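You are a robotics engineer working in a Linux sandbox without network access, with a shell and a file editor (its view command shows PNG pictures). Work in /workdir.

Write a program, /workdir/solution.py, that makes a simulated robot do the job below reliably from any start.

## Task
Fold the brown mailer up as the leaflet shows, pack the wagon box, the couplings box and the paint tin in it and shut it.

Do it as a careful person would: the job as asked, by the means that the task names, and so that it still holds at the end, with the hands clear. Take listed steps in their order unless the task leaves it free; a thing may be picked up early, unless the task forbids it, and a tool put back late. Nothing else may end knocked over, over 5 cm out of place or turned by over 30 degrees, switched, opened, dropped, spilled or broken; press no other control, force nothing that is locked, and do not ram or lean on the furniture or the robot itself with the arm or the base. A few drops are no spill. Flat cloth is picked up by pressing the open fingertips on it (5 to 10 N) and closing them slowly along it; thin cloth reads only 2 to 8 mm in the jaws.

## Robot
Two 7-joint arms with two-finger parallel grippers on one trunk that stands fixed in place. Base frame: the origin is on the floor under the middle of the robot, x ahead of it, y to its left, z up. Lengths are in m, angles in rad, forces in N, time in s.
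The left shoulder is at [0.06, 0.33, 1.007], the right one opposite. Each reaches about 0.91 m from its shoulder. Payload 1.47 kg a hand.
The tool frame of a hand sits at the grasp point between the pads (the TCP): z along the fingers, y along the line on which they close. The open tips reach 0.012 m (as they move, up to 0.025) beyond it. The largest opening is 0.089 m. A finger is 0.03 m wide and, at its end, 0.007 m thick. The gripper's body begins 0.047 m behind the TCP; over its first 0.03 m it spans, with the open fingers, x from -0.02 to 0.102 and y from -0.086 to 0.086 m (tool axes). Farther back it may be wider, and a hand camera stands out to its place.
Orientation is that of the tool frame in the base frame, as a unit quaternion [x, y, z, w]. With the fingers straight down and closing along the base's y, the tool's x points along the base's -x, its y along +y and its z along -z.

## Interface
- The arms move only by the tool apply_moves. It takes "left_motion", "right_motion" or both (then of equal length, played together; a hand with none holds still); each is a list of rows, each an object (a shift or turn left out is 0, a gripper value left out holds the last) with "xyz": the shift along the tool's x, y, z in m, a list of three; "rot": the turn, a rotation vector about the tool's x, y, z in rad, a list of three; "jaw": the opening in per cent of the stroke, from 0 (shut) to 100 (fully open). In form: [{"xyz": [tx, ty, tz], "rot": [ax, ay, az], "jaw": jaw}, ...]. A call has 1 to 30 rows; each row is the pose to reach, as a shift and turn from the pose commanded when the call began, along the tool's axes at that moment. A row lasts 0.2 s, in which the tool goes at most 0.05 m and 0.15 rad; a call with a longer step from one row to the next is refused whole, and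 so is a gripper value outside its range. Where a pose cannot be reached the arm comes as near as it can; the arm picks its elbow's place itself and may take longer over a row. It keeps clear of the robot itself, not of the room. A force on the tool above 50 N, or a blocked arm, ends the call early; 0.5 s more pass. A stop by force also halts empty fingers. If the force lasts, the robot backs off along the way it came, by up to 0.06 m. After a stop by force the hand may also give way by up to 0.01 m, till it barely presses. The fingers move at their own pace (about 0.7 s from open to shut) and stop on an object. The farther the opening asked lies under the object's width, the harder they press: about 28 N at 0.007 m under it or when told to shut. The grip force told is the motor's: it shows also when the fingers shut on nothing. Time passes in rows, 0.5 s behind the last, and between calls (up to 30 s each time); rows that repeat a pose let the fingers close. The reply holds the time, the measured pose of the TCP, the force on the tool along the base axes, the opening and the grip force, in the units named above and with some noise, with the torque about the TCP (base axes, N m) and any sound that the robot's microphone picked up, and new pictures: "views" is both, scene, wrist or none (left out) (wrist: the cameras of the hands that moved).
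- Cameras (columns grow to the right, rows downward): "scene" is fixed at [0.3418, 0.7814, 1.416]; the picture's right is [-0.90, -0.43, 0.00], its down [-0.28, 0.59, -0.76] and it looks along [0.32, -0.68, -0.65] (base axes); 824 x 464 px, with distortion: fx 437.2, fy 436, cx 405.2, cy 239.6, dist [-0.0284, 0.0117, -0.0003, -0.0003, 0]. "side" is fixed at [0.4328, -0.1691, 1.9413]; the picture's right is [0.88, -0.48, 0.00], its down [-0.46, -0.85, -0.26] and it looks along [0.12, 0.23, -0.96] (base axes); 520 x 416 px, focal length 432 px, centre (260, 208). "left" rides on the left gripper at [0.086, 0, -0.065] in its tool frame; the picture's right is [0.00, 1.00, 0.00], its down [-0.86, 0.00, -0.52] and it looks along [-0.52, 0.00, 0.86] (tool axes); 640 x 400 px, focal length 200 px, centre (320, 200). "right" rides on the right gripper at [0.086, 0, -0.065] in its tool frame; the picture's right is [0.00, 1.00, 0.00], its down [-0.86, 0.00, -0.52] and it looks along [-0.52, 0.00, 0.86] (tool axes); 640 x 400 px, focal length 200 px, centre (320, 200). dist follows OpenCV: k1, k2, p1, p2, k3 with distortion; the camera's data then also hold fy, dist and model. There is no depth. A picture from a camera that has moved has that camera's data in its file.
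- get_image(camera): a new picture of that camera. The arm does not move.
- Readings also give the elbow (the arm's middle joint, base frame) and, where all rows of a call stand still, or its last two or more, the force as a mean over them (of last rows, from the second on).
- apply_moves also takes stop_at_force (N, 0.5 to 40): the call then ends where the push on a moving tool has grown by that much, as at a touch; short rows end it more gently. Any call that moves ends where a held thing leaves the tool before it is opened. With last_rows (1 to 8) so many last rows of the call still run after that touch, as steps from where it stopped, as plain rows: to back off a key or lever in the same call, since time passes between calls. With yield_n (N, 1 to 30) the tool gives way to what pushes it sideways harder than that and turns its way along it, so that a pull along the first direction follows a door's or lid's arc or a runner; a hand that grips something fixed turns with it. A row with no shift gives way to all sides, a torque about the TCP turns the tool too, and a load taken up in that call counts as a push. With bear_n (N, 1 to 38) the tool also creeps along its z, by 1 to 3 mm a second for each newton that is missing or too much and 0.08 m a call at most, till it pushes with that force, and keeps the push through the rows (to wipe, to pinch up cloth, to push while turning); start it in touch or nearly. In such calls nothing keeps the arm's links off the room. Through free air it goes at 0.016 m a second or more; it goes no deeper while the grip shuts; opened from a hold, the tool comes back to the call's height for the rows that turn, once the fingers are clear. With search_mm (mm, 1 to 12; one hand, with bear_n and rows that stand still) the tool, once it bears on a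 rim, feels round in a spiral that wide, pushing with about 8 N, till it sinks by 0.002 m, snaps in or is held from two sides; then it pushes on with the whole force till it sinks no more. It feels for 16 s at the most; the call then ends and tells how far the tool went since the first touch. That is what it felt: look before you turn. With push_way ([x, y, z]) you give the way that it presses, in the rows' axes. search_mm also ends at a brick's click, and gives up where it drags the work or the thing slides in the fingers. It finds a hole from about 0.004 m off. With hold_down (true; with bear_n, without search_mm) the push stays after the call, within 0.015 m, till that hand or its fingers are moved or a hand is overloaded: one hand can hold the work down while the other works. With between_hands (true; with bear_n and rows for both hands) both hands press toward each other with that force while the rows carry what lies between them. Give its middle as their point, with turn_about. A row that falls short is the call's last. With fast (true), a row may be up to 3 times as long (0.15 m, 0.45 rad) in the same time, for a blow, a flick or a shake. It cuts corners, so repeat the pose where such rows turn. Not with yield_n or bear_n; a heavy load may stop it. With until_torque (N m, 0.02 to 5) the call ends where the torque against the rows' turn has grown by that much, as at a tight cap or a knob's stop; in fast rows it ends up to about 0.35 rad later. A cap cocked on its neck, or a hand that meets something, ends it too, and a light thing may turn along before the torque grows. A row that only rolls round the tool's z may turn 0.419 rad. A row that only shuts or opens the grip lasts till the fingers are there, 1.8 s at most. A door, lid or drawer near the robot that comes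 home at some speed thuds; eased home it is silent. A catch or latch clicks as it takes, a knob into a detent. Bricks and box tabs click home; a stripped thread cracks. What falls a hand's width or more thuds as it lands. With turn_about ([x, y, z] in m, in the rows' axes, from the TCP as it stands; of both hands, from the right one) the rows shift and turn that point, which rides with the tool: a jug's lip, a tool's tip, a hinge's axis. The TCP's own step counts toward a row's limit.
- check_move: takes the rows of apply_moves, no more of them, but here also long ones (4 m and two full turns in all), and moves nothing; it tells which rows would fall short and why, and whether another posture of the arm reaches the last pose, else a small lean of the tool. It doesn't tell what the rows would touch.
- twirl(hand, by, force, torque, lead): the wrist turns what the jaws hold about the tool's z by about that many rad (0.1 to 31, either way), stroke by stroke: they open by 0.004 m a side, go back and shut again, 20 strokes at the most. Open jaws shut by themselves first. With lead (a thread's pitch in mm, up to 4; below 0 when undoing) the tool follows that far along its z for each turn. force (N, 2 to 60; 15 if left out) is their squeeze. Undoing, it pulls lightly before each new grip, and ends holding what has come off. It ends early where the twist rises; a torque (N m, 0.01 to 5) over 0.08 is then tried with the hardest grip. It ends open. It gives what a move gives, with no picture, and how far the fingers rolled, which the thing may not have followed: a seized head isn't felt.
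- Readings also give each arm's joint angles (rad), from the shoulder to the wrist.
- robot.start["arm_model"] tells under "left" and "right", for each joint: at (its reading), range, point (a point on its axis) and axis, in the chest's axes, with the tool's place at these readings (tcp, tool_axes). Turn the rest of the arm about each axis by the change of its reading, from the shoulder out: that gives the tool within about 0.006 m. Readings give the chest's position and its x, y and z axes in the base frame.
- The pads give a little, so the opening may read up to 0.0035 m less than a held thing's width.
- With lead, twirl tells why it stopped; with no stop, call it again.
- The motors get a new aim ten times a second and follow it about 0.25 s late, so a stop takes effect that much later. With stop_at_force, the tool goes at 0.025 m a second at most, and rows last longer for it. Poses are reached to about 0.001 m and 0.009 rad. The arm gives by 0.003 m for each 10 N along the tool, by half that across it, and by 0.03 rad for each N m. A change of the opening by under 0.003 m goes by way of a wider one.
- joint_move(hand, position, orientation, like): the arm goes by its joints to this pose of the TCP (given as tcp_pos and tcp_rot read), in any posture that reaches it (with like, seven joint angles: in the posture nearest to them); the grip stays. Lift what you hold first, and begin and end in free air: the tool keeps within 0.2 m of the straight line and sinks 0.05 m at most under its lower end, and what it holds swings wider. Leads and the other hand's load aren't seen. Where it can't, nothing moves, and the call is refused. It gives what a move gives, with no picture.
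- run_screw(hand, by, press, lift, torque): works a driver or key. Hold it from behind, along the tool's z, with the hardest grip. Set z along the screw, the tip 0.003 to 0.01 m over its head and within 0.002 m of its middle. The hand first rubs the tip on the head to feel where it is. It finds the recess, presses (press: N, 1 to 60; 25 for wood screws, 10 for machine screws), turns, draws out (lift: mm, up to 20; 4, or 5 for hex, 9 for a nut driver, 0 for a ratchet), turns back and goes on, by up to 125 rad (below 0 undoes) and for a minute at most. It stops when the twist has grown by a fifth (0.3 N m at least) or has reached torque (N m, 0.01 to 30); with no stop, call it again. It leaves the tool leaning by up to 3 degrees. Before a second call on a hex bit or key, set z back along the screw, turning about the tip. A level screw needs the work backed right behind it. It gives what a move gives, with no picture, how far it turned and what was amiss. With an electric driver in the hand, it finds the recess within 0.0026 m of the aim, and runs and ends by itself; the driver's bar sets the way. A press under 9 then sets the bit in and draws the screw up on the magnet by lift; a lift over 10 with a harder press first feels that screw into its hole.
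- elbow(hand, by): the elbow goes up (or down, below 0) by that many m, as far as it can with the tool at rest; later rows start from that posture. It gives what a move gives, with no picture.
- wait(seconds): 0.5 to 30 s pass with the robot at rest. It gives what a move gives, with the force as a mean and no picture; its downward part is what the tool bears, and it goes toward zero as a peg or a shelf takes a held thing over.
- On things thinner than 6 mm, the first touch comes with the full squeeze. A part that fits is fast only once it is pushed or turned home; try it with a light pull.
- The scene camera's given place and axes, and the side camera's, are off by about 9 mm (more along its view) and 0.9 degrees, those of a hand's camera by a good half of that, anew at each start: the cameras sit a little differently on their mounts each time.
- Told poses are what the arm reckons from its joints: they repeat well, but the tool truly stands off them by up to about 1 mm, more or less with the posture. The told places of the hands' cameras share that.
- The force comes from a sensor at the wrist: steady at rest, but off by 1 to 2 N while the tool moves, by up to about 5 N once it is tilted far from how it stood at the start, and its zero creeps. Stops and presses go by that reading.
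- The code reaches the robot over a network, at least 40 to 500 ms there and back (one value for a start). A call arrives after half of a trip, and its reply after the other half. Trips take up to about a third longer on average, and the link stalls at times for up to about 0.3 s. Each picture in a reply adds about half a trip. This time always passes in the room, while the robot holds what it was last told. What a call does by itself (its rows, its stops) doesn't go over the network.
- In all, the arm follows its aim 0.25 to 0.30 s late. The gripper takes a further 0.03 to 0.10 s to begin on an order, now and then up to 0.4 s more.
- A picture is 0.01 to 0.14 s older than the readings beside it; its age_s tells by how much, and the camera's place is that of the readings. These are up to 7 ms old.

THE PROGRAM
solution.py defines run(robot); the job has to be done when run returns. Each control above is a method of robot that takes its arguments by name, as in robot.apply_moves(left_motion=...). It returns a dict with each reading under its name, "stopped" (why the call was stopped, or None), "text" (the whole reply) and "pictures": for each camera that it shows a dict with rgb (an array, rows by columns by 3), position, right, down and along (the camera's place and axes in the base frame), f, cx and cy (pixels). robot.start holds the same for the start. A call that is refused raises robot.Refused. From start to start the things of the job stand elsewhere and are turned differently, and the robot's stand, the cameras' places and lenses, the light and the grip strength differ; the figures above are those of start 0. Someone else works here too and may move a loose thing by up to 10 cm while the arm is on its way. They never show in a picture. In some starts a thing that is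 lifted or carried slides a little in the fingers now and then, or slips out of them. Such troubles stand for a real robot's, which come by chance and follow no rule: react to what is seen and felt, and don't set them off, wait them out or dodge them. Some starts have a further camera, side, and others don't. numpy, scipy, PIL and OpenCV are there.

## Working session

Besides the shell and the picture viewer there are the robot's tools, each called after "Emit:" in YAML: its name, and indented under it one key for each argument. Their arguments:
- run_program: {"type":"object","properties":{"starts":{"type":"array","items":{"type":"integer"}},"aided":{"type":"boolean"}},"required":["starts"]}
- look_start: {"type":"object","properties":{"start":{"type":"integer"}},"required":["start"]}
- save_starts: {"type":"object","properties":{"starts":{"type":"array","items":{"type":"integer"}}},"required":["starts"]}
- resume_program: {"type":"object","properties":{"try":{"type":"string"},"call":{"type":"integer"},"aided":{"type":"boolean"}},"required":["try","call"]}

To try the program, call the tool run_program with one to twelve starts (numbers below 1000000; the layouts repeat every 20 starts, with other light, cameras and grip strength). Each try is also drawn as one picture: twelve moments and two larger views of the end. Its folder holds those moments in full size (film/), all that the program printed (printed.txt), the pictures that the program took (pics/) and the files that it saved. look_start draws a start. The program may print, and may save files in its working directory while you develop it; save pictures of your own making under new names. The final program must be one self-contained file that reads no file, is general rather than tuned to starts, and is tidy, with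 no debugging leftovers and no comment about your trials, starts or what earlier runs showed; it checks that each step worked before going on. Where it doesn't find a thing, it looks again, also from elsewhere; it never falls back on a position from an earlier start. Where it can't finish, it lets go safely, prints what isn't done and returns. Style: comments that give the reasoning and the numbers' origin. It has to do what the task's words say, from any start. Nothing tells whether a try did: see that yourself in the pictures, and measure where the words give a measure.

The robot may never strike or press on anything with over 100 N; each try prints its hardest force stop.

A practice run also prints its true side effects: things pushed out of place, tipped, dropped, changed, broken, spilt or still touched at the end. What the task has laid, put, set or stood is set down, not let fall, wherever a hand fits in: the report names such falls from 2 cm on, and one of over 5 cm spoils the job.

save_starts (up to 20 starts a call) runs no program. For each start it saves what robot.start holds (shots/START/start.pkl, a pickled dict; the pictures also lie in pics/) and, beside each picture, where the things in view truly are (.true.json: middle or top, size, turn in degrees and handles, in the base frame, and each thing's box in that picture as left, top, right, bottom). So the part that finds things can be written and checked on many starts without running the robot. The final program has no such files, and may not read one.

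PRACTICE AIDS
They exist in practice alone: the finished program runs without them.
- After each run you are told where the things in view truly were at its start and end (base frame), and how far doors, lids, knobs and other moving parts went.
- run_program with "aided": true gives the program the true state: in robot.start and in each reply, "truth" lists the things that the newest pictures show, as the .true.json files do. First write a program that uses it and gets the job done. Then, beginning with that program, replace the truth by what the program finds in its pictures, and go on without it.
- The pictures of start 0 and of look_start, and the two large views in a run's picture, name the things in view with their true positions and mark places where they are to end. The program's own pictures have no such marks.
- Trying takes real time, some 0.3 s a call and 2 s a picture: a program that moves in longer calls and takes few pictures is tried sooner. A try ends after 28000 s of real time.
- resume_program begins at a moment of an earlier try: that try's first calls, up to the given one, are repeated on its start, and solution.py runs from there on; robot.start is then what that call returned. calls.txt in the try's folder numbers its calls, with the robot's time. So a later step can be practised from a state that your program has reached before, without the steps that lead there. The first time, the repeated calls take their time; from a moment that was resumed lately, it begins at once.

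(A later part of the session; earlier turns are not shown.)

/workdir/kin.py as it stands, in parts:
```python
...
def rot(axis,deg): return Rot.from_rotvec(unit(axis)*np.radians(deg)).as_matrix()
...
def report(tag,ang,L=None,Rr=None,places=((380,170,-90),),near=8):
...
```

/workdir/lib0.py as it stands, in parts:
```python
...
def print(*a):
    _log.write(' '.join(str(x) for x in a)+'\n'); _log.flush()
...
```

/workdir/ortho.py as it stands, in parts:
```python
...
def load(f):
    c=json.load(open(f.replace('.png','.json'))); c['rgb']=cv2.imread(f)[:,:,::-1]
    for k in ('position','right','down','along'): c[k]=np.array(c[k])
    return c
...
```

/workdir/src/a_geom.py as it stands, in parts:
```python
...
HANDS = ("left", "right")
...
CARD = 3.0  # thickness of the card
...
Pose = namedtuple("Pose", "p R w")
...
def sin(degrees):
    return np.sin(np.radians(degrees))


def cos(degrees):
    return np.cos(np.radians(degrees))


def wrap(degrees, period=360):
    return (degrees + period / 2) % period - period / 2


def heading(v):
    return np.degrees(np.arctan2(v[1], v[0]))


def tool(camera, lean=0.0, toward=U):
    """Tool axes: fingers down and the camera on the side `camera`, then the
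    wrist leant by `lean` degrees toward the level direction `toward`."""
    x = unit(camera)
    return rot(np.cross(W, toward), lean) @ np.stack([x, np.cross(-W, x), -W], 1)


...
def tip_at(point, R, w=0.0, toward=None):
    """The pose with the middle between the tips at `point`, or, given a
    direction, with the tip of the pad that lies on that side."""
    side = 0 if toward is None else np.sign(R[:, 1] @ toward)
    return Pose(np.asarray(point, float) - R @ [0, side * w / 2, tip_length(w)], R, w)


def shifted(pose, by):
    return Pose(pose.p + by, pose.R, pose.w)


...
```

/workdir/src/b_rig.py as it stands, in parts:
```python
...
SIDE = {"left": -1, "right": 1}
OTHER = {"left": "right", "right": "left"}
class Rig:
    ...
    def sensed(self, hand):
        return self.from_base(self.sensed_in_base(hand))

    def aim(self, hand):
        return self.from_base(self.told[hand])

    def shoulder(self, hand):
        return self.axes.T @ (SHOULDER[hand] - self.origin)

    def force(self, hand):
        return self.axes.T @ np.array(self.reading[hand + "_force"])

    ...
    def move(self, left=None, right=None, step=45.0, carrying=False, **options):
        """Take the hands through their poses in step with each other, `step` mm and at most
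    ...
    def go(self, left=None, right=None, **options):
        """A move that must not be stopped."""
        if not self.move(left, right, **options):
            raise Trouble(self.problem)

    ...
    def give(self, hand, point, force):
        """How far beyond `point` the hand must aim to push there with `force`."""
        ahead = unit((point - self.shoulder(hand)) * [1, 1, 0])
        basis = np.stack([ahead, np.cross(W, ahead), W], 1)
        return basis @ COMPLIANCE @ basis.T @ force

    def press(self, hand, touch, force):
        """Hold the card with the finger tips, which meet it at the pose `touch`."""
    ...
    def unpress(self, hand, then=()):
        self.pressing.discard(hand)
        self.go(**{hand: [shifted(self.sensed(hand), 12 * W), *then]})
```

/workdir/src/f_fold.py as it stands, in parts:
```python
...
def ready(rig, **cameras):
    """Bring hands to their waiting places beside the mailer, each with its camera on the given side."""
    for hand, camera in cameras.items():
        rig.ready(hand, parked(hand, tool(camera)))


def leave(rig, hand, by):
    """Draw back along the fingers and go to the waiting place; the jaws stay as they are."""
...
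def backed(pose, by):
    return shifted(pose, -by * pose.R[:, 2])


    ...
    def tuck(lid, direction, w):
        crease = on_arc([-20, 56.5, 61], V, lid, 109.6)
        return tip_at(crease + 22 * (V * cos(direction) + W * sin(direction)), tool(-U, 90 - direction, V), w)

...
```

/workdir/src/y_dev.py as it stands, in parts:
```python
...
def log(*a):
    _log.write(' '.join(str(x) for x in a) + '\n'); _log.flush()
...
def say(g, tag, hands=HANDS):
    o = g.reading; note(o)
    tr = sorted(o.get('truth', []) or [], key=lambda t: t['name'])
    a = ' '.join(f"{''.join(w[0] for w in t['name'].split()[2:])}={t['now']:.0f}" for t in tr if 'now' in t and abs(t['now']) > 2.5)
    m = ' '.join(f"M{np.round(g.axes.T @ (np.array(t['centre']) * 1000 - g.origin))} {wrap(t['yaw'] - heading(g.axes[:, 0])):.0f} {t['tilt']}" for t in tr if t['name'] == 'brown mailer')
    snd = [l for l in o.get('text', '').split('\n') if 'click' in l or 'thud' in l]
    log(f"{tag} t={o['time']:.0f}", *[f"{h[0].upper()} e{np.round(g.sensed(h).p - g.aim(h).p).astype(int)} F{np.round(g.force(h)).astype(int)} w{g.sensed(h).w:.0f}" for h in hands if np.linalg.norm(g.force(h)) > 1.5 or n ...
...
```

Emit:
resume_program:
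  try: "046_start7"
  call: 98
  aided: true

```text
start 7: the program ran to its end; ended at 301 s after 25 calls; force stops 0; side effects: none; picture: runs/047_start7/film.png
truly, at the start (base frame, m): brown mailer middle [0.361, 0.179, 0.741], turned -74.0 degrees; wagon box middle [0.565, -0.185, 0.761], turned 157.0 degrees; brown mailer inside top [0.365, 0.18, 0.743], turned -74.0 degrees; couplings box middle [0.592, -0.109, 0.756], turned 146.0 degrees; paint tin middle [0.643, -0.051, 0.761], turned 153.0 degrees; brown mailer back wall middle [0.445, 0.203, 0.741], turned to -0.0 degrees (shut 90.0, open 0.0); brown mailer left back ear middle [0.412, 0.313, 0.741], turned to 0.0 degrees (shut 90.0, open 0.0); brown mailer lid middle [0.527, 0.226, 0.741], turned to -0.0 degrees (shut 90.0, open 0.0); brown mailer left outer wall middle [0.327, 0.298, 0.741], turned to -0.0 degrees (shut 90.0, open 0.0); brown mailer right back ear middle [0.475, 0.092, 0.741], turned to 0.0 degrees (shut 90.0, open 0.0); brown mailer right inner wall middle [0.413, -0.005, 0.741], turned to 0.0 degrees (shut 90.0, open 0.0); brown mailer front wall middle [0.278, 0.155, 0.741], turned to 0.0 degrees (shut 90.0, open 0.0); brown mailer left lid wing middle [0.499, 0.327, 0.741], turned to 0.0 degrees (shut 90.0, open 0.0); brown mailer right outer wall middle [0.395, 0.059, 0.741], turned to -0.0 degrees (shut 90.0, open 0.0); goods board middle [0.599, -0.118, 0.743], turned 153.0 degrees; brown mailer left wall top middle [0.318, 0.331, 0.741], turned to 0.0 degrees (shut 90.0, open 0.0)
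truly, at the end (base frame, m): brown mailer middle [0.435, 0.216, 0.741], turned -93.0 degrees; wagon box middle [0.565, -0.185, 0.761], turned 157.0 degrees; brown mailer inside top [0.439, 0.216, 0.743], turned -93.0 degrees; couplings box middle [0.592, -0.109, 0.756], turned 146.0 degrees; paint tin middle [0.643, -0.051, 0.761], turned 153.0 degrees; brown mailer right lid wing middle [0.521, 0.107, 0.85], turned to -0.0 degrees (shut 90.0, open 0.0); brown mailer left lid wing middle [0.532, 0.316, 0.85], turned to -0.8 degrees (shut 90.0, open 0.0); brown mailer left wall top middle [0.44, 0.306, 0.803], turned to 82.2 degrees (shut 90.0, open 0.0); brown mailer right wall top middle [0.43, 0.126, 0.803], turned to 80.6 degrees (shut 90.0, open 0.0); brown mailer left outer wall middle [0.44, 0.31, 0.772], turned to 89.6 degrees (shut 90.0, open 0.0); brown mailer left front ear middle [0.407, 0.308, 0.772], turned to 89.5 degrees (shut 90.0, open 0.0); brown mailer right outer wall middle [0.43, 0.123, 0.772], turned to 89.6 degrees (shut 90.0, open 0.0); brown mailer left inner wall middle [0.44, 0.303, 0.773], turned to 97.1 degrees (shut 90.0, open 0.0); brown mailer right front ear middle [0.398, 0.128, 0.772], turned to 89.5 degrees (shut 90.0, open 0.0); brown mailer right inner wall middle [0.431, 0.13, 0.774], turned to 98.7 degrees (shut 90.0, open 0.0); brown mailer left back ear middle [0.475, 0.305, 0.773], turned to 89.5 degrees (shut 90.0, open 0.0)
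truly, parts that move: brown mailer back wall turns from 90 (shut) to 0 (open) degrees: -0 at the start, -0 to 91.1 on the way, 83.9 at the end; brown mailer left back ear turns from 90 (shut) to 0 (open) degrees: 0 at the start, 0 to 89.9 on the way, 89.5 at the end; brown mailer lid turns from 90 (shut) to 0 (open) degrees: -0 at the start, -53.1 to 10.3 on the way, -24.3 at the end; brown mailer left outer wall turns from 90 (shut) to 0 (open) degrees: -0 at the start, -0 to 90.3 on the way, 89.6 at the end; brown mailer right back ear turns from 90 (shut) to 0 (open) degrees: 0 at the start, 0 to 90 on the way, 89.5 at the end; brown mailer right inner wall turns from 90 (shut) to 0 (open) degrees: 0 at the start, 0 to 109.6 on the way, 98.7 at the end; brown mailer front wall turns from 90 (shut) to 0 (open) degrees: 0 at the start, 0 to 90.2 on the way, 87.9 at the end; brown mailer left lid wing turns from 90 (shut) to 0 (open) degrees: 0 at the start, -0.8 to 0 on the way, -0.8 at the end
```

```bash
cd /workdir; ./lg; ls runs/047_start7 runs/047_start7/film
```

```text
runs/047_start7
 L q[-0.4 -0.3 0 2.3 0 1.1 -0.4] el[37 323 1304] R q[0.5 -0.1 0.2 2.1 0 1.1 2.3] el[78 -308 1303]
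pushed t=263 L e[-7 0 3] F[-11 0 4] w89 R e[-4 2 13] F[1 -1 17] w0 | bw=89 fw=90 lbe=70 rbe=90 rfe=90 riw=99 row=90 rwt=80 M[0 1 1] 0 0
curl t=269 R e[-2 3 13] F[3 -1 18] w0 | bw=83 fw=88 lbe=80 liw=14 lwt=46 rbe=90 rfe=90 riw=99 row=90 rwt=80 M[2 1 1] 0 0
off t=271 R e[-2 3 13] F[4 -1 20] w0 | bw=83 fw=88 liw=3 low=19 lwt=21 l=-24 rbe=90 rfe=90 riw=99 row=90 rwt=80 M[2 1 1] 0 0
raise t=276 R e[-2 3 13] F[3 -1 18] w0 | bw=83 fw=88 lbe=82 liw=12 low=52 lwt=44 rbe=90 rfe=90 riw=99 row=90 rwt=80 M[2 1 1] 0 0
up t=279 L e[0 0 1] F[0 -1 2] w60 R e[-3 3 13] F[3 -1 18] w0 | fw=88 lbe=90 lfe=90 liw=12 low=90 lwt=46 rbe=90 rfe=90 riw=99 row=90 rwt=80 M[2 1 1] 0 0
mid t=282 L e[0 0 1] F[2 0 1] w48 R e[-3 3 13] F[3 -1 18] w0 | fw=88 lbe=90 lfe=90 liw=41 low=90 lwt=88 rbe=90 rfe=90 riw=99 row=90 rwt=81 M[2 1 1] 0 0
low t=285 R e[-3 3 13] F[2 0 17] w0 | fw=88 lbe=90 lfe=90 liw=106 low=90 lwt=73 rbe=90 rfe=90 riw=99 row=90 rwt=81 M[1 2 1] 0 0
pinch t=286 L e[0 0 0] F[2 -1 0] w9 R e[-3 3 13] F[2 0 17] w0 | fw=88 lbe=90 lfe=90 liw=105 low=90 lwt=75 rbe=90 rfe=90 riw=99 row=90 rwt=81 M[1 2 1] 0 0
9.2
open t=288 R e[-3 3 13] F[2 0 17] w0 | fw=88 lbe=90 lfe=90 liw=104 low=90 lwt=75 rbe=90 rfe=90 riw=99 row=90 rwt=81 M[1 2 1] 0 0
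HEARD ['heard: click, click']
seat t=293 L e[1 5 11] F[2 -2 20] w0 R e[-3 3 13] F[1 1 16] w0 | bw=84 fw=88 lfe=90 liw=97 low=90 lwt=82 rbe=90 rfe=90 riw=99 row=90 rwt=81 M[1 2 1] 0 0 | heard: click, click
away t=298 R e[-4 3 13] F[1 0 17] w0 | bw=84 fw=88 lfe=90 liw=97 low=90 l=-24 rbe=90 rfe=90 riw=99 row=90 rwt=81 M[1 2 1] 0 0
== left side t=300 | lbe=90 lfe=90 liw=97 low=90 lwt=82 rfe=90 riw=99 row=90 rwt=81 M[2 1 1] 0 0
15:48:17
runs/047_start7:
b.png
calls.txt
d.png
film
film.png
log.txt
pics
printed.txt
solution.py

runs/047_start7/film:
00_145s.png
01_153s.png
02_173s.png
03_183s.png
04_194s.png
05_217s.png
06_229s.png
07_253s.png
08_269s.png
09_285s.png
10_301s.png
11_301s.png
```

View /workdir/runs/047_start7/film.png

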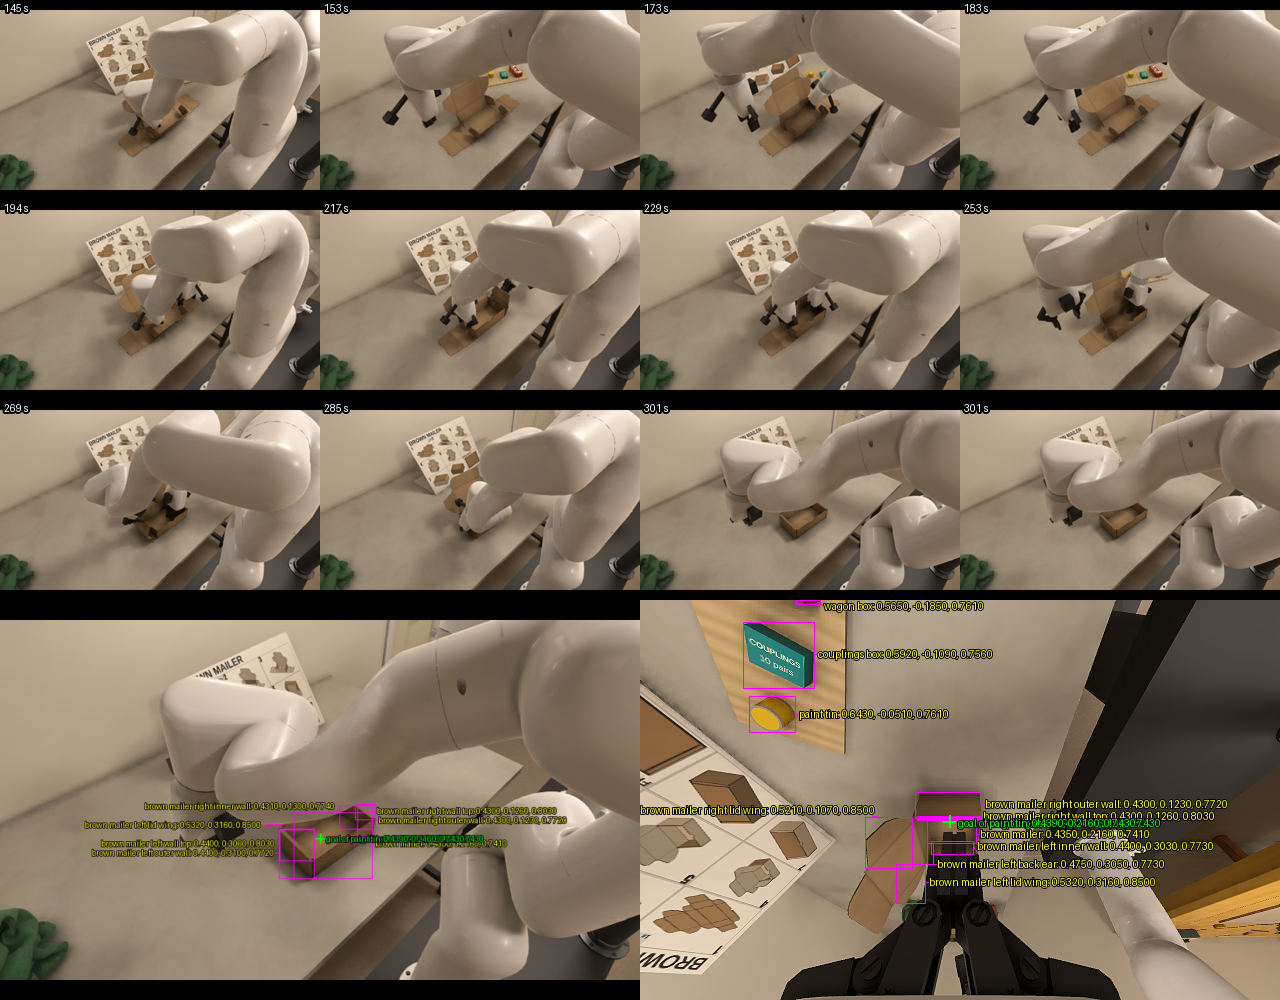

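```bash
cd /workdir
cat chk.py; sed -n 1,200p kin.py; tail -3 runs/047_start7/calls.txt; python3 - <<'E'
import json
for s in (7,0,3,12):
    t=json.load(open(f'/workdir/shots/{s}/pics/000_scene.true.json')) if False else None
E
ls shots/7 shots/7/pics
```

```text
import sys,kin
from kin import report
exec(open('src/a_geom.py').read()); exec(open('src/b_rig.py').read()); exec(open('src/f_fold.py').read())
P=((440,220,-90),)
E=dict(fw=70,l=10,lfe=85,rfe=82,lbe=80,rbe=90,bw=90)
hinge = np.array([5, 56.5, 61])
for lean in (12,):
  R = rot(V,-28)@tool(-U, lean, -V)
  for a in (125,100,70,30): report(('lid',a),dict(E,l=min(10,a-90)),tip_at(on_arc(hinge, V, a, 145, -6), R),ear_grip(90,3),P)
report('ears',dict(E,l=-20,fw=90),on_ears(0,'left',60,50),side_pad('right',95.5,28,10,48,6),P)
import numpy as np, pickle
from scipy.spatial.transform import Rotation as Rot
from scipy.spatial import cKDTree
import cv2
np.set_printoptions(precision=1,suppress=True,linewidth=200)
S0=pickle.load(open('/workdir/shots/4/start.pkl','rb'))
U,V,W=np.eye(3)
def unit(v): v=np.asarray(v,float); return v/np.linalg.norm(v)
def rot(axis,deg): return Rot.from_rotvec(unit(axis)*np.radians(deg)).as_matrix()
def axes(z,x):
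    z=unit(z); x=np.asarray(x,float); x=unit(x-z*(x@z)); return np.stack([x,np.cross(z,x),z],1)
def tip_len(w): return 59.1+np.sqrt(55**2-(w/2-9)**2)+61-150
def rod(a,t):
    K=np.array([[0,-a[2],a[1]],[a[2],0,-a[0]],[-a[1],a[0],0]]); return np.eye(3)+np.sin(t)*K+(1-np.cos(t))*K@K
class Arm:
    def __init__(s,h):
        m=S0['arm_model'][h]; s.h=h; s.q0=np.array(m['at']); s.lim=np.array(m['range'])
        s.P=np.array(m['point'])*1000+[0,0,1007]; s.A=np.array([unit(a) for a in m['axis']])
        s.p=np.array(m['tcp'])*1000+[0,0,1007]; s.R=Rot.from_matrix(np.array(m['tool_axes']).T).as_matrix()
    def fk(s,q):
        R=np.eye(3); t=np.zeros(3); P=[];A=[]
        for i in range(7):
            p=R@s.P[i]+t; a=R@s.A[i]; P.append(p); A.append(a)
            Q=rod(a,q[i]-s.q0[i]); R=Q@R; t=Q@(t-p)+p
        return R@s.p+t,R@s.R,np.array(P),np.array(A)
    def ik(s,p,R,q,n=40,pull=0.0):
        q=np.array(q,float)
        for it in range(n):
            x,Q,P,A=s.fk(q)
            e=np.r_[(p-x)/300,Rot.from_matrix(R@Q.T).as_rotvec()]
            J=np.vstack([np.cross(A,x-P).T/300,A.T])
            Ji=J.T@np.linalg.inv(J@J.T+1e-3*np.eye(6))
            g=np.zeros(7); g[2]=-q[2]*pull
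            d=Ji@e+(np.eye(7)-Ji@J)@g
            q=q+d*min(1,0.3/(abs(d).max()+1e-9)); q[:6]=np.clip(q[:6],s.lim[:6,0],s.lim[:6,1])
            if abs(e).max()<1e-4 and (it>8 or not pull): break
        x,Q,P,A=s.fk(q)
        return q,np.linalg.norm(p-x)+300*np.linalg.norm(Rot.from_matrix(R@Q.T).as_rotvec())
ARM={h:Arm(h) for h in ('left','right')}
def solve(h,p,R):
    a=ARM[h]; sg=1 if h=='right' else -1
    d=p-R[:,2]*250-a.P[0]
    q=np.array([sg*np.arctan2(d[1],d[0]),0,0,1.6,0,1.3,0.]); q[3]=a.q0[3]
    q,e=a.ik(p,R,q,80,0.3); q[6]=(q[6]+np.pi)%(2*np.pi)-np.pi
    return q,e
# ---- card
def outline():
    def arc(c,r,a0,a1): return [(c[0]+r*np.cos(a),c[1]+r*np.sin(a)) for a in np.radians(np.linspace(a0,a1,5))]
    P={}
    rect=lambda u0,u1,v0,v1:[(u0,v0),(u1,v0),(u1,v1),(u0,v1)]
    P['base']=(None,None,None,rect(-93.2,93.2,-56.5,56.5))
    P['fw']=('base',(0,-56.5),-U,rect(-90,90,-117.5,-56.5))
    P['bw']=('base',(0,56.5),U,rect(-90,90,56.5,117.5))
    P['l']=('bw',(0,117.5),U,rect(-82,82,117.5,227.1))
    P['tf']=('l',(0,227.1),U,[(-78.5,227.1),(78.5,227.1)]+arc((56.5,260),22,0,90)+arc((-56.5,260),22,90,180))
    for n,s in (('r',1),('l',-1)):
        m=lambda pts,t=1:[(s*u,t*v) for u,v in pts]
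        ear=[(90,59.5),(139,59.5),(143,63),(143,102),(117,116),(90,116)]
        P[n+'fe']=('fw',(s*90,0),-s*V,m(ear,-1)); P[n+'be']=('bw',(s*90,0),-s*V,m(ear))
        P[n+'ow']=('base',(s*93.2,0),-s*V,m(rect(93.2,154.2,-58,58)))
        P[n+'wt']=(n+'ow',(s*154.2,0),-s*V,m(rect(154.2,161.3,-54,54)))
        P[n+'iw']=(n+'wt',(s*161.3,0),-s*V,m([(161.3,-54),(221,-51.5),(221,51.5),(161.3,54)]))
        P[n+'lw']=('l',(s*82,0),-s*V,m([(82,121),(100,126),(115,141),(134.5,168),(134.5,204),(82,221)]))
    return P
PANELS=outline()
def card(ang):
    T={}
    for n,(par,piv,ax,pts) in PANELS.items():
        if par is None: T[n]=(np.eye(3),np.zeros(3)); continue
        R,t=T[par]; Q=rot(ax,ang.get(n,0)); c=np.array([*piv,1.5]); T[n]=(R@Q,R@(c-Q@c)+t)
    return T
def panel_pts(n,T): R,t=T[n]; return np.c_[np.array(PANELS[n][3]),np.full(len(PANELS[n][3]),1.5)]@R.T+t
def dist_panel(X,n,T):
    R,t=T[n]; L=(X-t)@R; poly=np.array(PANELS[n][3],float)
    a=poly; b=np.roll(poly,-1,0); e=b-a
    d=L[:,None,:2]-a; k=np.clip((d*e).sum(-1)/(e*e).sum(-1),0,1)
    dd=np.linalg.norm(d-k[...,None]*e,axis=-1).min(1)
    cr=e[:,0]*d[...,1]-e[:,1]*d[...,0]; ins=(cr>=0).all(1)|(cr<=0).all(1)
    dd[ins]=0
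    return np.hypot(dd,np.maximum(abs(L[:,2]-1.5)-1.5,0))
# ---- hand: convex parts in the tool frame (mm, TCP origin)
def hand_parts(w):
    t=tip_len(w); parts={}
    for s,n in ((1,'f+'),(-1,'f-')):
        y=w/2
        parts[n]=[(x,s*(y+a),t+b) for x in (-15,15) for a,b in ((0,0),(5.5,0),(10,-30),(14,-42),(0,-42))]
        parts['k'+n[1]]=[(x,s*a,b) for x in (-15,15) for a,b in ((y,t-42),(y+14,t-40),(y+35,t-57),(y+38,t-68),(45,-95),(12,-90))]
    parts['palm']=[(x*a,y*b,z) for x in (-1,1) for y in (-1,1) for a,b,z in ((20,35,-47),(25,50,-62),(30,52,-90))]
    cyl=lambda r,z:[(r*np.cos(a),r*np.sin(a),z) for a in np.arange(12)*np.pi/6]
    parts['body']=[(x*30,y*52,-90) for x in (-1,1) for y in (-1,1)]+cyl(38,-125)+cyl(38,-150)
    parts['wrist']=cyl(42,-150)+cyl(46,-285)
    parts['box']=[(x,y,z) for x in (-60,-28) for y in (-22,22) for z in (-128,-85)]
    parts['cam']=[(x,y,z) for x in (70,102) for y in (-22,22) for z in (-82,-50)]
    parts['arm']=[(x,y,z) for y in (-8,8) for x,z in ((75,-78),(88,-78),(30,-135),(30,-150))]
    return {k:np.array(v,float) for k,v in parts.items()}
from scipy.spatial import ConvexHull
from functools import lru_cache
@lru_cache(None)
def hand_cloud(w):
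    out={}
    for k,v in hand_parts(w).items():
        pts=[]
        for tri in ConvexHull(v).simplices:
            a,b,c=v[tri]; n=int(max(np.linalg.norm(a-b),np.linalg.norm(a-c),np.linalg.norm(b-c))/(3 if k[0]=='f' else 6))+1
            i,j=np.meshgrid(np.arange(n+1),np.arange(n+1)); m=i+j<=n
            pts.append(a+np.outer(i[m],b-a)/n+np.outer(j[m],c-a)/n)
        p=np.vstack(pts); _,ix=np.unique(np.round(p/(2 if k[0]=='f' else 4)),axis=0,return_index=True); out[k]=np.vstack([p[ix],v])
    return out
def cloud(pose):
    p,R,w=pose; return {k:v@R.T+p for k,v in hand_cloud(int(round(w))).items()}
def report(tag,ang,L=None,Rr=None,places=((380,170,-90),),near=8):
    T=card(ang); out=[]; C={}
    for h,pose in (('left',L),('right',Rr)):
        if pose is None: continue
        c=C[h]=cloud(pose); s=h[0].upper()+':'
        for k,X in c.items():
            if X[:,2].min()<near and k[0]!='f': s+=f' {k}/table {X[:,2].min():.0f}'
            for n in PANELS:
                d=dist_panel(X,n,T).min()
                if d<near and not(n=='base' and k[0]=='f'): s+=f' {k}/{n} {d:.0f}'
        for x,y,yaw in places:
            A=rot(W,yaw); q,e=solve(h,A@pose[0]+[x,y,740],A@pose[1])
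            s+=f' [j7 {q[6]:.1f} j6 {q[5]:.1f} j5 {q[4]:.1f} j4 {q[3]:.1f}'+(f' MISS {e:.0f}' if e>1 else '')+']'
        out.append(s)
    if len(C)==2:
        best=min((cKDTree(a).query(b)[0].min(),ka,kb) for ka,a in C['left'].items() for kb,b in C['right'].items() if np.linalg.norm(a.mean(0)-b.mean(0))<220) if np.linalg.norm(L[0]-Rr[0])<200 else (99,'','')
        out.append(f'hands {best[0]:.0f} {best[1]}/{best[2]}')
    print(tag,*out,sep='\n    ')
def draw(frames,name='pics/t.png',S=1.25):
    rows=[]
    for tag,ang,L,Rr in frames:
        T=card(ang); tiles=[]
        for (a,b,d,o) in ((U,V,W,(270,300)),(U,W,-V,(270,340)),(V,W,U,(240,340))):
            im=np.full((int(480/S),int(540/S),3),255,np.uint8); items=[]
            pr=lambda X:np.int32(np.c_[o[0]+X@a,o[1]-X@b]/S*16)
            for n in PANELS: X=panel_pts(n,T); items.append((X.mean(0)@d,pr(X),(60,120,190)))
            for pose,col in ((L,(0,160,0)),(Rr,(220,0,0))):
                if pose is None: continue
                for k,v in hand_parts(pose[2]).items():
                    X=v@pose[1].T+pose[0]; items.append((X.mean(0)@d,cv2.convexHull(pr(X))[:,0],col))
            for _,p,col in items: cv2.polylines(im,[p],True,col,1,cv2.LINE_AA,4)
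            cv2.putText(im,str(tag),(3,14),0,0.5,(0,0,0)); tiles.append(im)
        rows.append(np.hstack(tiles))
    cv2.imwrite(name,np.vstack(rows))
def tipat(p,R,w=0,side=0):
    return np.asarray(p,float)-R@[0,side*w/2,tip_len(w)],R,w
if __name__=='__main__':
    for h in ARM:
        a=ARM[h]; print(a.fk(a.q0)[0],solve(h,a.p,a.R),a.q0)
    d=pickle.load(open('/workdir/shots/0/start.pkl','rb'))
    for h in ARM: print(ARM[h].fk(d[h+'_joint angles'])[0],d[h+'_tcp_pos'])
121 297.6 s apply_moves
122 300.5 s apply_moves
123 300.9 s get_image
shots/7:
pics
start.pkl

shots/7/pics:
000_left.json
000_left.png
000_left.true.json
000_right.json
000_right.png
000_right.true.json
000_scene.json
000_scene.png
000_scene.true.json
000_side.json
000_side.png
000_side.true.json
```

```bash
cd /workdir; python3 - <<'E'
import json,glob,numpy as np
for s in range(20):
    T={}
    for f in glob.glob(f'shots/{s}/pics/*.true.json'):
        d=json.load(open(f))
        for t in (d if isinstance(d,list) else d['things']): T[t['name']]=t
    b=T.get('goods board'); out=f"{s} board {np.round(np.array(b['centre'][:2])*1000)} {b['yaw']:.0f} {np.round(np.array(b['size'])*1000)}"
    a=np.radians(b['yaw']); R=np.array([[np.cos(a),np.sin(a)],[-np.sin(a),np.cos(a)]])
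    for n in ('wagon box','couplings box','paint tin'):
        t=T.get(n)
        if t: out+=f" | {np.round(R@(np.array(t['centre'][:2])-b['centre'][:2])*1000)} {(t['yaw']-b['yaw']+180)%360-180:.0f} {np.round(np.array(t['size'])*1000).astype(int)}"
    print(out)
print(T['wagon box'],T['brown mailer inside'],T['brown mailer lid'],list(T))
E
```

```text
Traceback (most recent call last):
  File "<stdin>", line 7, in <module>
TypeError: 'NoneType' object is not subscriptable
```

```bash
cd /workdir; python3 - <<'E'
import json,glob,numpy as np
np.set_printoptions(suppress=True)
for s in range(20):
    T={}
    for f in glob.glob(f'shots/{s}/pics/*.true.json'):
        d=json.load(open(f))
        for t in (d if isinstance(d,list) else d['things']): T[t['name']]=t
    b=T.get('goods board') or T.get('couplings box'); out=f"{s} {b['name'][:5]} {np.round(np.array(b['centre'][:2])*1000).astype(int)} {b['yaw']:.0f}"
    a=np.radians(b['yaw']); R=np.array([[np.cos(a),np.sin(a)],[-np.sin(a),np.cos(a)]])
    for n in ('wagon box','couplings box','paint tin'):
        t=T.get(n)
        if t: out+=f" | {np.round(R@(np.array(t['centre'][:2])-b['centre'][:2])*1000).astype(int)} {(t['yaw']-b['yaw']+180)%360-180:.0f} {np.round(np.array(t['size'])*1000).astype(int) if s<3 else ''}"
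    print(out)
print(T['wagon box'],T['brown mailer inside'])
E
```

```text
0 coupl [ 693 -135] 151 | [-20  78] 12 [92 42 30] | [0 0] 0 [52 36 20] | [-10 -77] 7 [34 34 30]
1 coupl [ 641 -230] -22 | [-20  78] 11 [92 42 30] | [0 0] 0 [52 36 20] | [-11 -78] 7 [34 34 30]
2 goods [ 422 -141] 86 | [ 0 75] 4 [92 42 30] | [10 -4] -7 [52 36 20] | [ -9 -80] 0 [34 34 30]
3 goods [ 467 -277] 174 | [ 0 74] 4  | [10 -5] -7  | [-11 -81] 0 
4 coupl [ 632 -226] -70 | [-20  77] 11  | [0 0] 0  | [-10 -77] 7 
5 goods [ 405 -185] -6 | [ 0 75] 4  | [11 -5] -7  | [ -9 -79] 0 
6 goods [ 589 -222] -26 | [-1 74] 4  | [ 9 -5] -7  | [-10 -80] 0 
7 goods [ 599 -118] 153 | [ 0 75] 4  | [10 -5] -7  | [ -9 -80] 0 
8 goods [ 408 -186] -128 | [-1 76] 4  | [10 -5] -7  | [-10 -80] 0 
9 goods [ 608 -201] -179 | [ 0 75] 4  | [10 -5] -7  | [-10 -80] 0 
10 goods [ 565 -261] 96 | [ 0 75] 4  | [10 -5] -7  | [ -9 -80] 0 
11 goods [ 439 -279] -167 | [-1 75] 4  | [10 -5] -7  | [-10 -81] 0 
12 goods [ 604 -162] 15 | [ 1 75] 4  | [10 -5] -7  | [-10 -80] 0 
13 goods [ 425 -139] -18 | [ 0 75] 4  | [10 -5] -7  | [-11 -80] 0 
14 goods [651 -88] 18 | [-1 75] 4  | [10 -5] -7  | [-10 -80] 0 
15 goods [ 424 -181] -80 | [ 1 75] 4  | [10 -5] -7  | [-10 -79] 0 
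16 coupl [ 436 -188] -30 | [-20  79] 11  | [0 0] 0  | [-11 -77] 7 
17 coupl [ 580 -191] -158 | [-20  78] 11  | [0 0] 0  | [-12 -77] 7 
18 goods [ 633 -216] 105 | [ 0 74] 4  | [10 -6] -7  | [-10 -80] 0 
19 coupl [ 643 -247] 106 | [-20  78] 11  | [0 0] 0  | [-10 -77] 7 
{'name': 'wagon box', 'centre': [0.574, -0.288, 0.761], 'size': [0.092, 0.042, 0.03], 'yaw': 117.0, 'tilt': 0, 'foot_top_z': [0.746, 0.776], 'box': [128, 199, 180, 234]} {'name': 'brown mailer inside', 'top': [0.439, 0.171, 0.743], 'size': [0.142, 0.086], 'yaw': -114.0}
```

```bash
cd /workdir; cat > src/g_pack.py <<'E'


def pack(rig, thing, centre, along):
    """Carry one of the goods, which stands at `centre` with its length `along`, into the tray."""
    grip_y = along if thing.by_length else np.cross(W, along)
    width = thing.size[0 if thing.by_length else 1]
    camera = np.cross(W, grip_y)
    out = centre - rig.shoulder("right")
    camera = camera * np.sign(camera @ out)
    tips = max(thing.size[2] - 18, 5)  # above the thing's foot
    pick = tip_at(centre * [1, 1, 0] + (BOARD + tips) * W, tool(camera), width)
    rig.ready("right", shifted(pick, 120 * W))
    rig.go(right=[shifted(pick._replace(w=width + 28), z * W) for z in (120, 80, 40, 20, 0)]); say(rig, 'at')
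    rig.go(right=[pick._replace(w=width - 8)] * 2); say(rig, 'grip'); log(rig.sensed('right').w, rig.force('right'))
    place = tip_at((*thing.place, CARD + tips), tool(-V if thing.by_length else -U), width)._replace(w=width - 8)
    over = shifted(place, 100 * W)
    lifted = shifted(rig.aim("right"), 100 * W)
    first, last = (wrap(heading(pose.R[:, 0]) - heading(out)) for pose in (lifted, over))
    half = Pose(over.p * [0, 0, 1] + [220, -10, 0], rot(W, (last - first) / 2) @ lifted.R, over.w)
    rig.go(right=[lifted] * 4, carrying=True); log('weight', rig.force('right'))
    rig.go(right=[half, over, shifted(place, 10 * W)], carrying=True); say(rig, 'over')
    rig.move(right=shifted(place, -4 * W), stop_at_force=3, step=3, carrying=True); say(rig, 'down'); log(rig.sensed('right').p - place.p)
    let_go = rig.aim("right")._replace(w=width + 9)
    rig.go(right=[let_go] * 2 + [shifted(let_go, 100 * W), Pose(half.p, let_go.R, let_go.w)]); say(rig, 'packed')


BOARD = 6.0
Thing = namedtuple("Thing", "name size by_length place")
GOODS = (Thing("wagon box", (92, 42, 30), False, (0, -15)),
         Thing("couplings box", (52, 36, 20), True, (-24, 28)),
         Thing("paint tin", (34, 34, 30), True, (40, 28)))
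E
cat > src/h_shut.py <<'E'


def lid_axes(lid):
    """Along the lid from its hinge, and out of its outer face; `lid` is 0 lying back and 180 shut."""
    return V * cos(lid) + W * sin(lid), V * sin(lid) - W * cos(lid)


def on_lid(lid, u, s, inside=0.0, back=0.0):
    along, outer = lid_axes(lid)
    return np.array([u, 56.5 + back, 62.5]) + s * along - inside * outer


def tuck_grip(hand, lid, tuck, w, back=4):
    crease = on_lid(lid, SIDE[hand] * 10, 109.6, back=back)
    return tip_at(crease + 22 * lid_axes(tuck)[0], tool(-U, 90 - tuck, V), w)


def finger_axes(hand, lean=50):
    return tool(V if hand == "left" else -V, lean, SIDE[hand] * U)


def crease_wing(rig, hand, lid, tuck):
    holder, side = OTHER[hand], SIDE[hand]

    def tip(u, inside):
        return tip_at(on_lid(85, side * u, 62, inside, 3), finger_axes(hand))

    start = tuck_grip(holder, lid, tuck, 60)
    rig.go(**{holder: [shifted(backed(start, 50), -120 * side * U), backed(start, 50), start]})
    rig.go(**{holder: [start._replace(w=0)] * 2}); say(rig, 'tuck')
    if tuck - lid < 25:
        rig.go(**{holder: [tuck_grip(holder, *p, 0) for p in ((52, 95), (45, 115), (45, 115), (55, 100))]}, step=15); say(rig, 'tuck bent')
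    rig.go(**{holder: [tuck_grip(holder, *p, 0) for p in ((70, 104), (85, 112))]}, step=20); say(rig, 'upright')
    rig.go(**{hand: [shifted(tip(190, -32), 50 * W), tip(165, -32), tip(120, -30)]})
    rig.go(**{hand: [tip(*p) for p in ((120, -10), (120, 10), (110, 30), (92, 42), (76, 42), (76, 42))]}, step=12); say(rig, 'wing')
    rig.go(**{hand: [tip(100, 46), tip(150, 46)]}, step=25); say(rig, 'off')
    leave(rig, hand, 30)
    end = tuck_grip(holder, 72, 106, 0)
    rig.go(**{holder: [end] + [end._replace(w=60)] * 2}, step=20)
    leave(rig, holder, 50); say(rig, 'released')


def hold_wall(rig, hand):
    out = SIDE[hand] * U
    holder = tip_at(89 * out - 36 * V + 66 * W, finger_axes(hand, 40))
    rig.go(**{hand: [backed(holder, 90), backed(holder, 25)]})
    rig.press(hand, holder, -14 * W)


def on_wing(hand, lid, reach, slant, w, lift=0.0):
    """One finger on the lid `reach` from its middle, the other beside the wing."""
    out = SIDE[hand] * U
    along, outer = lid_axes(lid)
    across = out * cos(slant) - outer * sin(slant)
    diagonal = out * sin(slant) + outer * cos(slant)
    z, x = -diagonal * cos(25) - along * sin(25), diagonal * sin(25) - along * cos(25)
    corner = on_lid(lid, SIDE[hand] * reach, 85, -CARD / 2 - lift)
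    return tip_at(corner + 15 * x, np.stack([x, np.cross(z, x), z], 1), w, -across)


def on_tuck(lid, tuck, radius):
    """The left hand with one finger on the lid and the other on the tuck."""
    back = on_lid(lid, -20, 75, -CARD / 2)
    along, outer = lid_axes(lid + tuck)
    front = on_lid(lid, -20, 109.6) + radius * along + CARD / 2 * outer
    span = back - front
    return tip_at(back, tool(-U, np.degrees(np.arctan2(span[2], span[1])), -V), np.linalg.norm(span), V)


def wings_in(rig):
    def push(lid, off=0):
        R, outer = finger_axes("left", 45), lid_axes(lid)[1]
        return tip_at(on_lid(lid, -62, 85, -CARD / 2 - off - np.abs(outer @ R) @ [15, 4.5, 0]), R)

    hold_wall(rig, "right"); say(rig, 'held')
    rig.go(left=[shifted(push(52, 8), -130 * U + 50 * W), shifted(push(52, 8), -90 * U), push(52, 8)]); say(rig, 'behind')
    rig.go(left=[push(lid) for lid in (65, 80, 95, 110, 120, 128)], step=15); say(rig, 'pushed')
    rig.unpress("right", [backed(rig.aim("right"), 90)])
    wide = {hand: on_wing(hand, 128, 55, 28, 76) for hand in HANDS}
    ready(rig, right=V)
    rig.go(right=[backed(wide["right"], 90), backed(wide["right"], 40), backed(wide["right"], 15), wide["right"]]); say(rig, 'R wide')
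    rig.go(left=[push(128, 20), backed(push(128, 20), 60), backed(wide["left"], 70), backed(wide["left"], 40), backed(wide["left"], 15), wide["left"]]); say(rig, 'L wide')
    rig.go(*[[on_wing(hand, 128, *p) for p in ((53, 36, 62), (51, 43, 50), (50, 48, 42), (50, 48, 42))] for hand in HANDS], step=8); say(rig, 'wings')
    for lid in (136, 144):
        rig.go(*[on_wing(hand, lid, 50, 48, 42) for hand in HANDS], step=4); say(rig, lid)
    rig.go(*[[on_wing(hand, 144, 50, 40, 58)] * 2 for hand in HANDS]); say(rig, 'wings free')


def tuck_in(rig):
    start = on_tuck(144, 25, 46)
    rig.go(left=[backed(rig.aim("left"), 70), backed(start, 60), backed(start, 15), start]); say(rig, 'on tuck')
    rig.go(right=backed(rig.aim("right"), 80))
    ready(rig, right=-V)
    hold_wall(rig, "right"); say(rig, 'held')
    for part in (((40, 46), (55, 44), (75, 41)), ((92, 38), (108, 36), (108, 36))):
        rig.go(left=[on_tuck(144, *p) for p in part], step=6); say(rig, part[-1][0])
    rig.go(left=[on_tuck(*p) for p in ((150, 108, 36), (158, 105, 35))], step=4); say(rig, 'in')
    rig.go(left=[tip_at(on_lid(lid, -20, 75, -CARD / 2), tool(-U, lean, -V), 56, V) for lid, lean in ((158, 20), (162, 12), (170, 6), (177, 4))], step=6); say(rig, 'down')
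    top = tip_at(on_lid(180, -10, 92, -CARD / 2), tool(-U))
    rig.go(left=[shifted(rig.aim("left"), 30 * W)] * 2); say(rig, 'lifted')
    rig.go(left=[backed(top, 35)] * 3 + [backed(top, 15)])
    rig.go(left=[top, shifted(top, rig.give("left", top.p, -8 * W))], step=4); say(rig, 'pressed')
    leave(rig, "left", 60)
    leave(rig, "right", 60); say(rig, 'shut')
E
cat > chk.py <<'E'
import sys,kin
from kin import report
for f in ('a_geom','b_rig','f_fold','g_pack','h_shut'): exec(open(f'src/{f}.py').read())
P=((440,220,-90),)
T=dict(fw=90,bw=90,lfe=90,rfe=90,lbe=90,rbe=90,row=90,low=90,rwt=85,lwt=85,riw=95,liw=95)
r=lambda tag,a,L=None,R=None: report(tag,dict(T,**a),L,R,P)
r('wagon',dict(bw=90,l=-30),None,tip_at((0,-15,15),tool(-U),51))
r('coupl',dict(l=-30),None,tip_at((-24,28,8),tool(-V),61))
r('tin',dict(l=-30),None,tip_at((40,28,15),tool(-V),43))
r('bend',dict(l=-45,tf=70),tuck_grip('left',45,115,3,0))
for u,i,a in ((120,-30,0),(120,10,35),(76,42,105)):
  r(('rw',a),dict(l=-5,tf=27,rlw=a),tuck_grip('left',85,112,3,0),tip_at(on_lid(85,u,62,i),finger_axes('right')))
r('lw',dict(l=-5,tf=27,rlw=55,llw=105),tip_at(on_lid(85,-76,62,42),finger_axes('left')),tuck_grip('right',85,112,3,0))
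def push(lid, off=0):
        R, outer = finger_axes("left", 45), lid_axes(lid)[1]
        return tip_at(on_lid(lid, -62, 85, -CARD / 2 - off - np.abs(outer @ R) @ [15, 4.5, 0]), R)
H=tip_at(89*U-36*V+66*W,finger_axes('right',40))
r('behind',dict(l=-25,tf=35,rlw=55,llw=55),push(52,8),H)
r('push',dict(l=38,tf=35,rlw=55,llw=55),push(128),H)
r('wide',dict(l=38,tf=35,rlw=55,llw=55),push(128),on_wing('right',128,55,28,76))
r('wide2',dict(l=38,tf=35,rlw=55,llw=55),*[on_wing(h,128,55,28,76) for h in HANDS])
r('in',dict(l=54,tf=35,rlw=100,llw=100),*[on_wing(h,144,50,48,42) for h in HANDS])
r('tuck0',dict(l=54,tf=35,rlw=90,llw=90),on_tuck(144,25,46),on_wing('right',144,50,40,58))
r('tuck1',dict(l=54,tf=108,rlw=90,llw=90),on_tuck(144,108,36),H)
r('tuck2',dict(l=68,tf=105,rlw=90,llw=90),on_tuck(158,105,35),H)
r('tuck3',dict(l=90,tf=90,rlw=90,llw=90),tip_at(on_lid(180, -10, 92, -CARD / 2), tool(-U)),H)
print(on_tuck(144,25,46).w,on_tuck(144,108,36).w)
E
python3 chk.py | paste -s | sed -E 's/\t    / /g; s/\t/\n/g'
```

```text
wagon R: f-/fw 1 k-/fw 0 [j7 -0.6 j6 1.0 j5 -0.0 j4 1.3]
coupl R: k+/lbe 3 k+/low 3 k+/lwt 0 k+/liw 0 box/l 0 [j7 -2.2 j6 1.1 j5 -0.1 j4 0.9]
tin R: k-/rbe 4 k-/row 5 k-/rwt 0 k-/riw 0 box/l 2 [j7 -2.2 j6 0.9 j5 -0.1 j4 1.3]
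bend L: f+/tf 0 f-/tf 0 [j7 2.0 j6 0.4 j5 -0.2 j4 2.4]
('rw', 0) L: f+/tf 0 f-/tf 0 [j7 1.9 j6 0.6 j5 -0.1 j4 2.5] R: [j7 2.7 j6 0.7 j5 1.3 j4 1.9] hands 131 f-/f+
('rw', 35) L: f+/tf 0 f-/tf 0 [j7 1.9 j6 0.6 j5 -0.1 j4 2.5] R: f+/rlw 0 f-/rlw 0 [j7 2.6 j6 0.7 j5 1.4 j4 2.0] hands 127 f-/f+
('rw', 105) L: f+/tf 0 f-/tf 0 [j7 1.9 j6 0.6 j5 -0.1 j4 2.5] R: f+/rlw 0 f-/rlw 0 [j7 2.7 j6 0.6 j5 1.4 j4 2.0] hands 88 box/palm
lw L: f+/llw 0 f-/llw 0 [j7 -0.9 j6 1.3 j5 0.8 j4 2.3] R: f+/tf 0 f-/tf 0 [j7 -0.4 j6 1.0 j5 -0.4 j4 1.3] hands 35 palm/cam
behind L: k+/l 8 [j7 -0.7 j6 1.2 j5 0.8 j4 1.9] R: f+/fw 5 f+/rfe 5 f+/row 4 f+/rwt 2 f+/riw 3 f-/fw 5 f-/rfe 2 f-/row 0 f-/rwt 0 f-/riw 3 [j7 2.7 j6 0.4 j5 1.4 j4 2.2] hands 99 /
push L: f+/l 2 f-/l 0 f-/llw 7 [j7 -0.8 j6 1.2 j5 0.8 j4 2.3] R: f+/fw 5 f+/rfe 5 f+/row 4 f+/rwt 2 f+/riw 3 f+/rlw 0 k+/rlw 0 f-/fw 5 f-/rfe 2 f-/row 0 f-/rwt 0 f-/riw 3 f-/rlw 0 k-/rlw 3 [j7 2.7 j6 0.4 j5 1.4 j4 2.2] hands 99 /
wide L: f+/l 2 f-/l 0 f-/llw 7 [j7 -0.8 j6 1.2 j5 0.8 j4 2.3] R: f-/l 0 [j7 0.6 j6 1.1 j5 0.7 j4 1.6] hands 109 f+/f-
wide2 L: f+/l 0 [j7 -0.0 j6 1.3 j5 0.4 j4 2.1] R: f-/l 0 [j7 0.6 j6 1.1 j5 0.7 j4 1.6] hands 97 k+/k-
in L: f+/l 0 f-/llw 0 [j7 -0.4 j6 1.1 j5 0.8 j4 2.4] R: f+/rlw 0 f-/l 0 [j7 0.1 j6 0.5 j5 1.3 j4 2.1] hands 93 f+/f-
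tuck0 L: f+/l 0 f-/tf 8 [j7 1.7 j6 1.2 j5 0.1 j4 2.2] R: f-/l 0 [j7 0.3 j6 0.5 j5 1.0 j4 2.0] hands 30 box/k-
tuck1 L: f+/l 0 f-/tf 0 [j7 1.9 j6 0.3 j5 -0.1 j4 2.9] R: f+/fw 5 f+/rfe 5 f+/row 4 f+/rwt 2 f+/riw 3 f+/rlw 1 f-/fw 5 f-/rfe 2 f-/row 0 f-/rwt 0 f-/riw 3 f-/rlw 5 [j7 2.7 j6 0.4 j5 1.4 j4 2.2] hands 75 box/palm
tuck2 L: f+/l 0 f-/fw 4 f-/tf 0 [j7 2.8 j6 -0.1 j5 -1.1 j4 3.0] R: f+/fw 5 f+/tf 6 f+/rfe 5 f+/row 4 f+/rwt 2 f+/riw 3 f+/rlw 1 f-/fw 5 f-/rfe 2 f-/row 0 f-/rwt 0 f-/riw 3 f-/rlw 5 [j7 2.7 j6 0.4 j5 1.4 j4 2.2] hands 70 box/palm
tuck3 L: f+/l 0 f-/l 0 [j7 1.8 j6 0.6 j5 0.0 j4 2.6] R: f+/fw 5 f+/l 6 f+/rfe 5 f+/row 4 f+/rwt 2 f+/riw 3 f+/rlw 6 f-/fw 5 f-/l 7 f-/rfe 2 f-/row 0 f-/rwt 0 f-/riw 3 f-/rlw 7 [j7 2.7 j6 0.4 j5 1.4 j4 2.2] hands 57 box/palm
79.37713561437134 43.93929005160565
```

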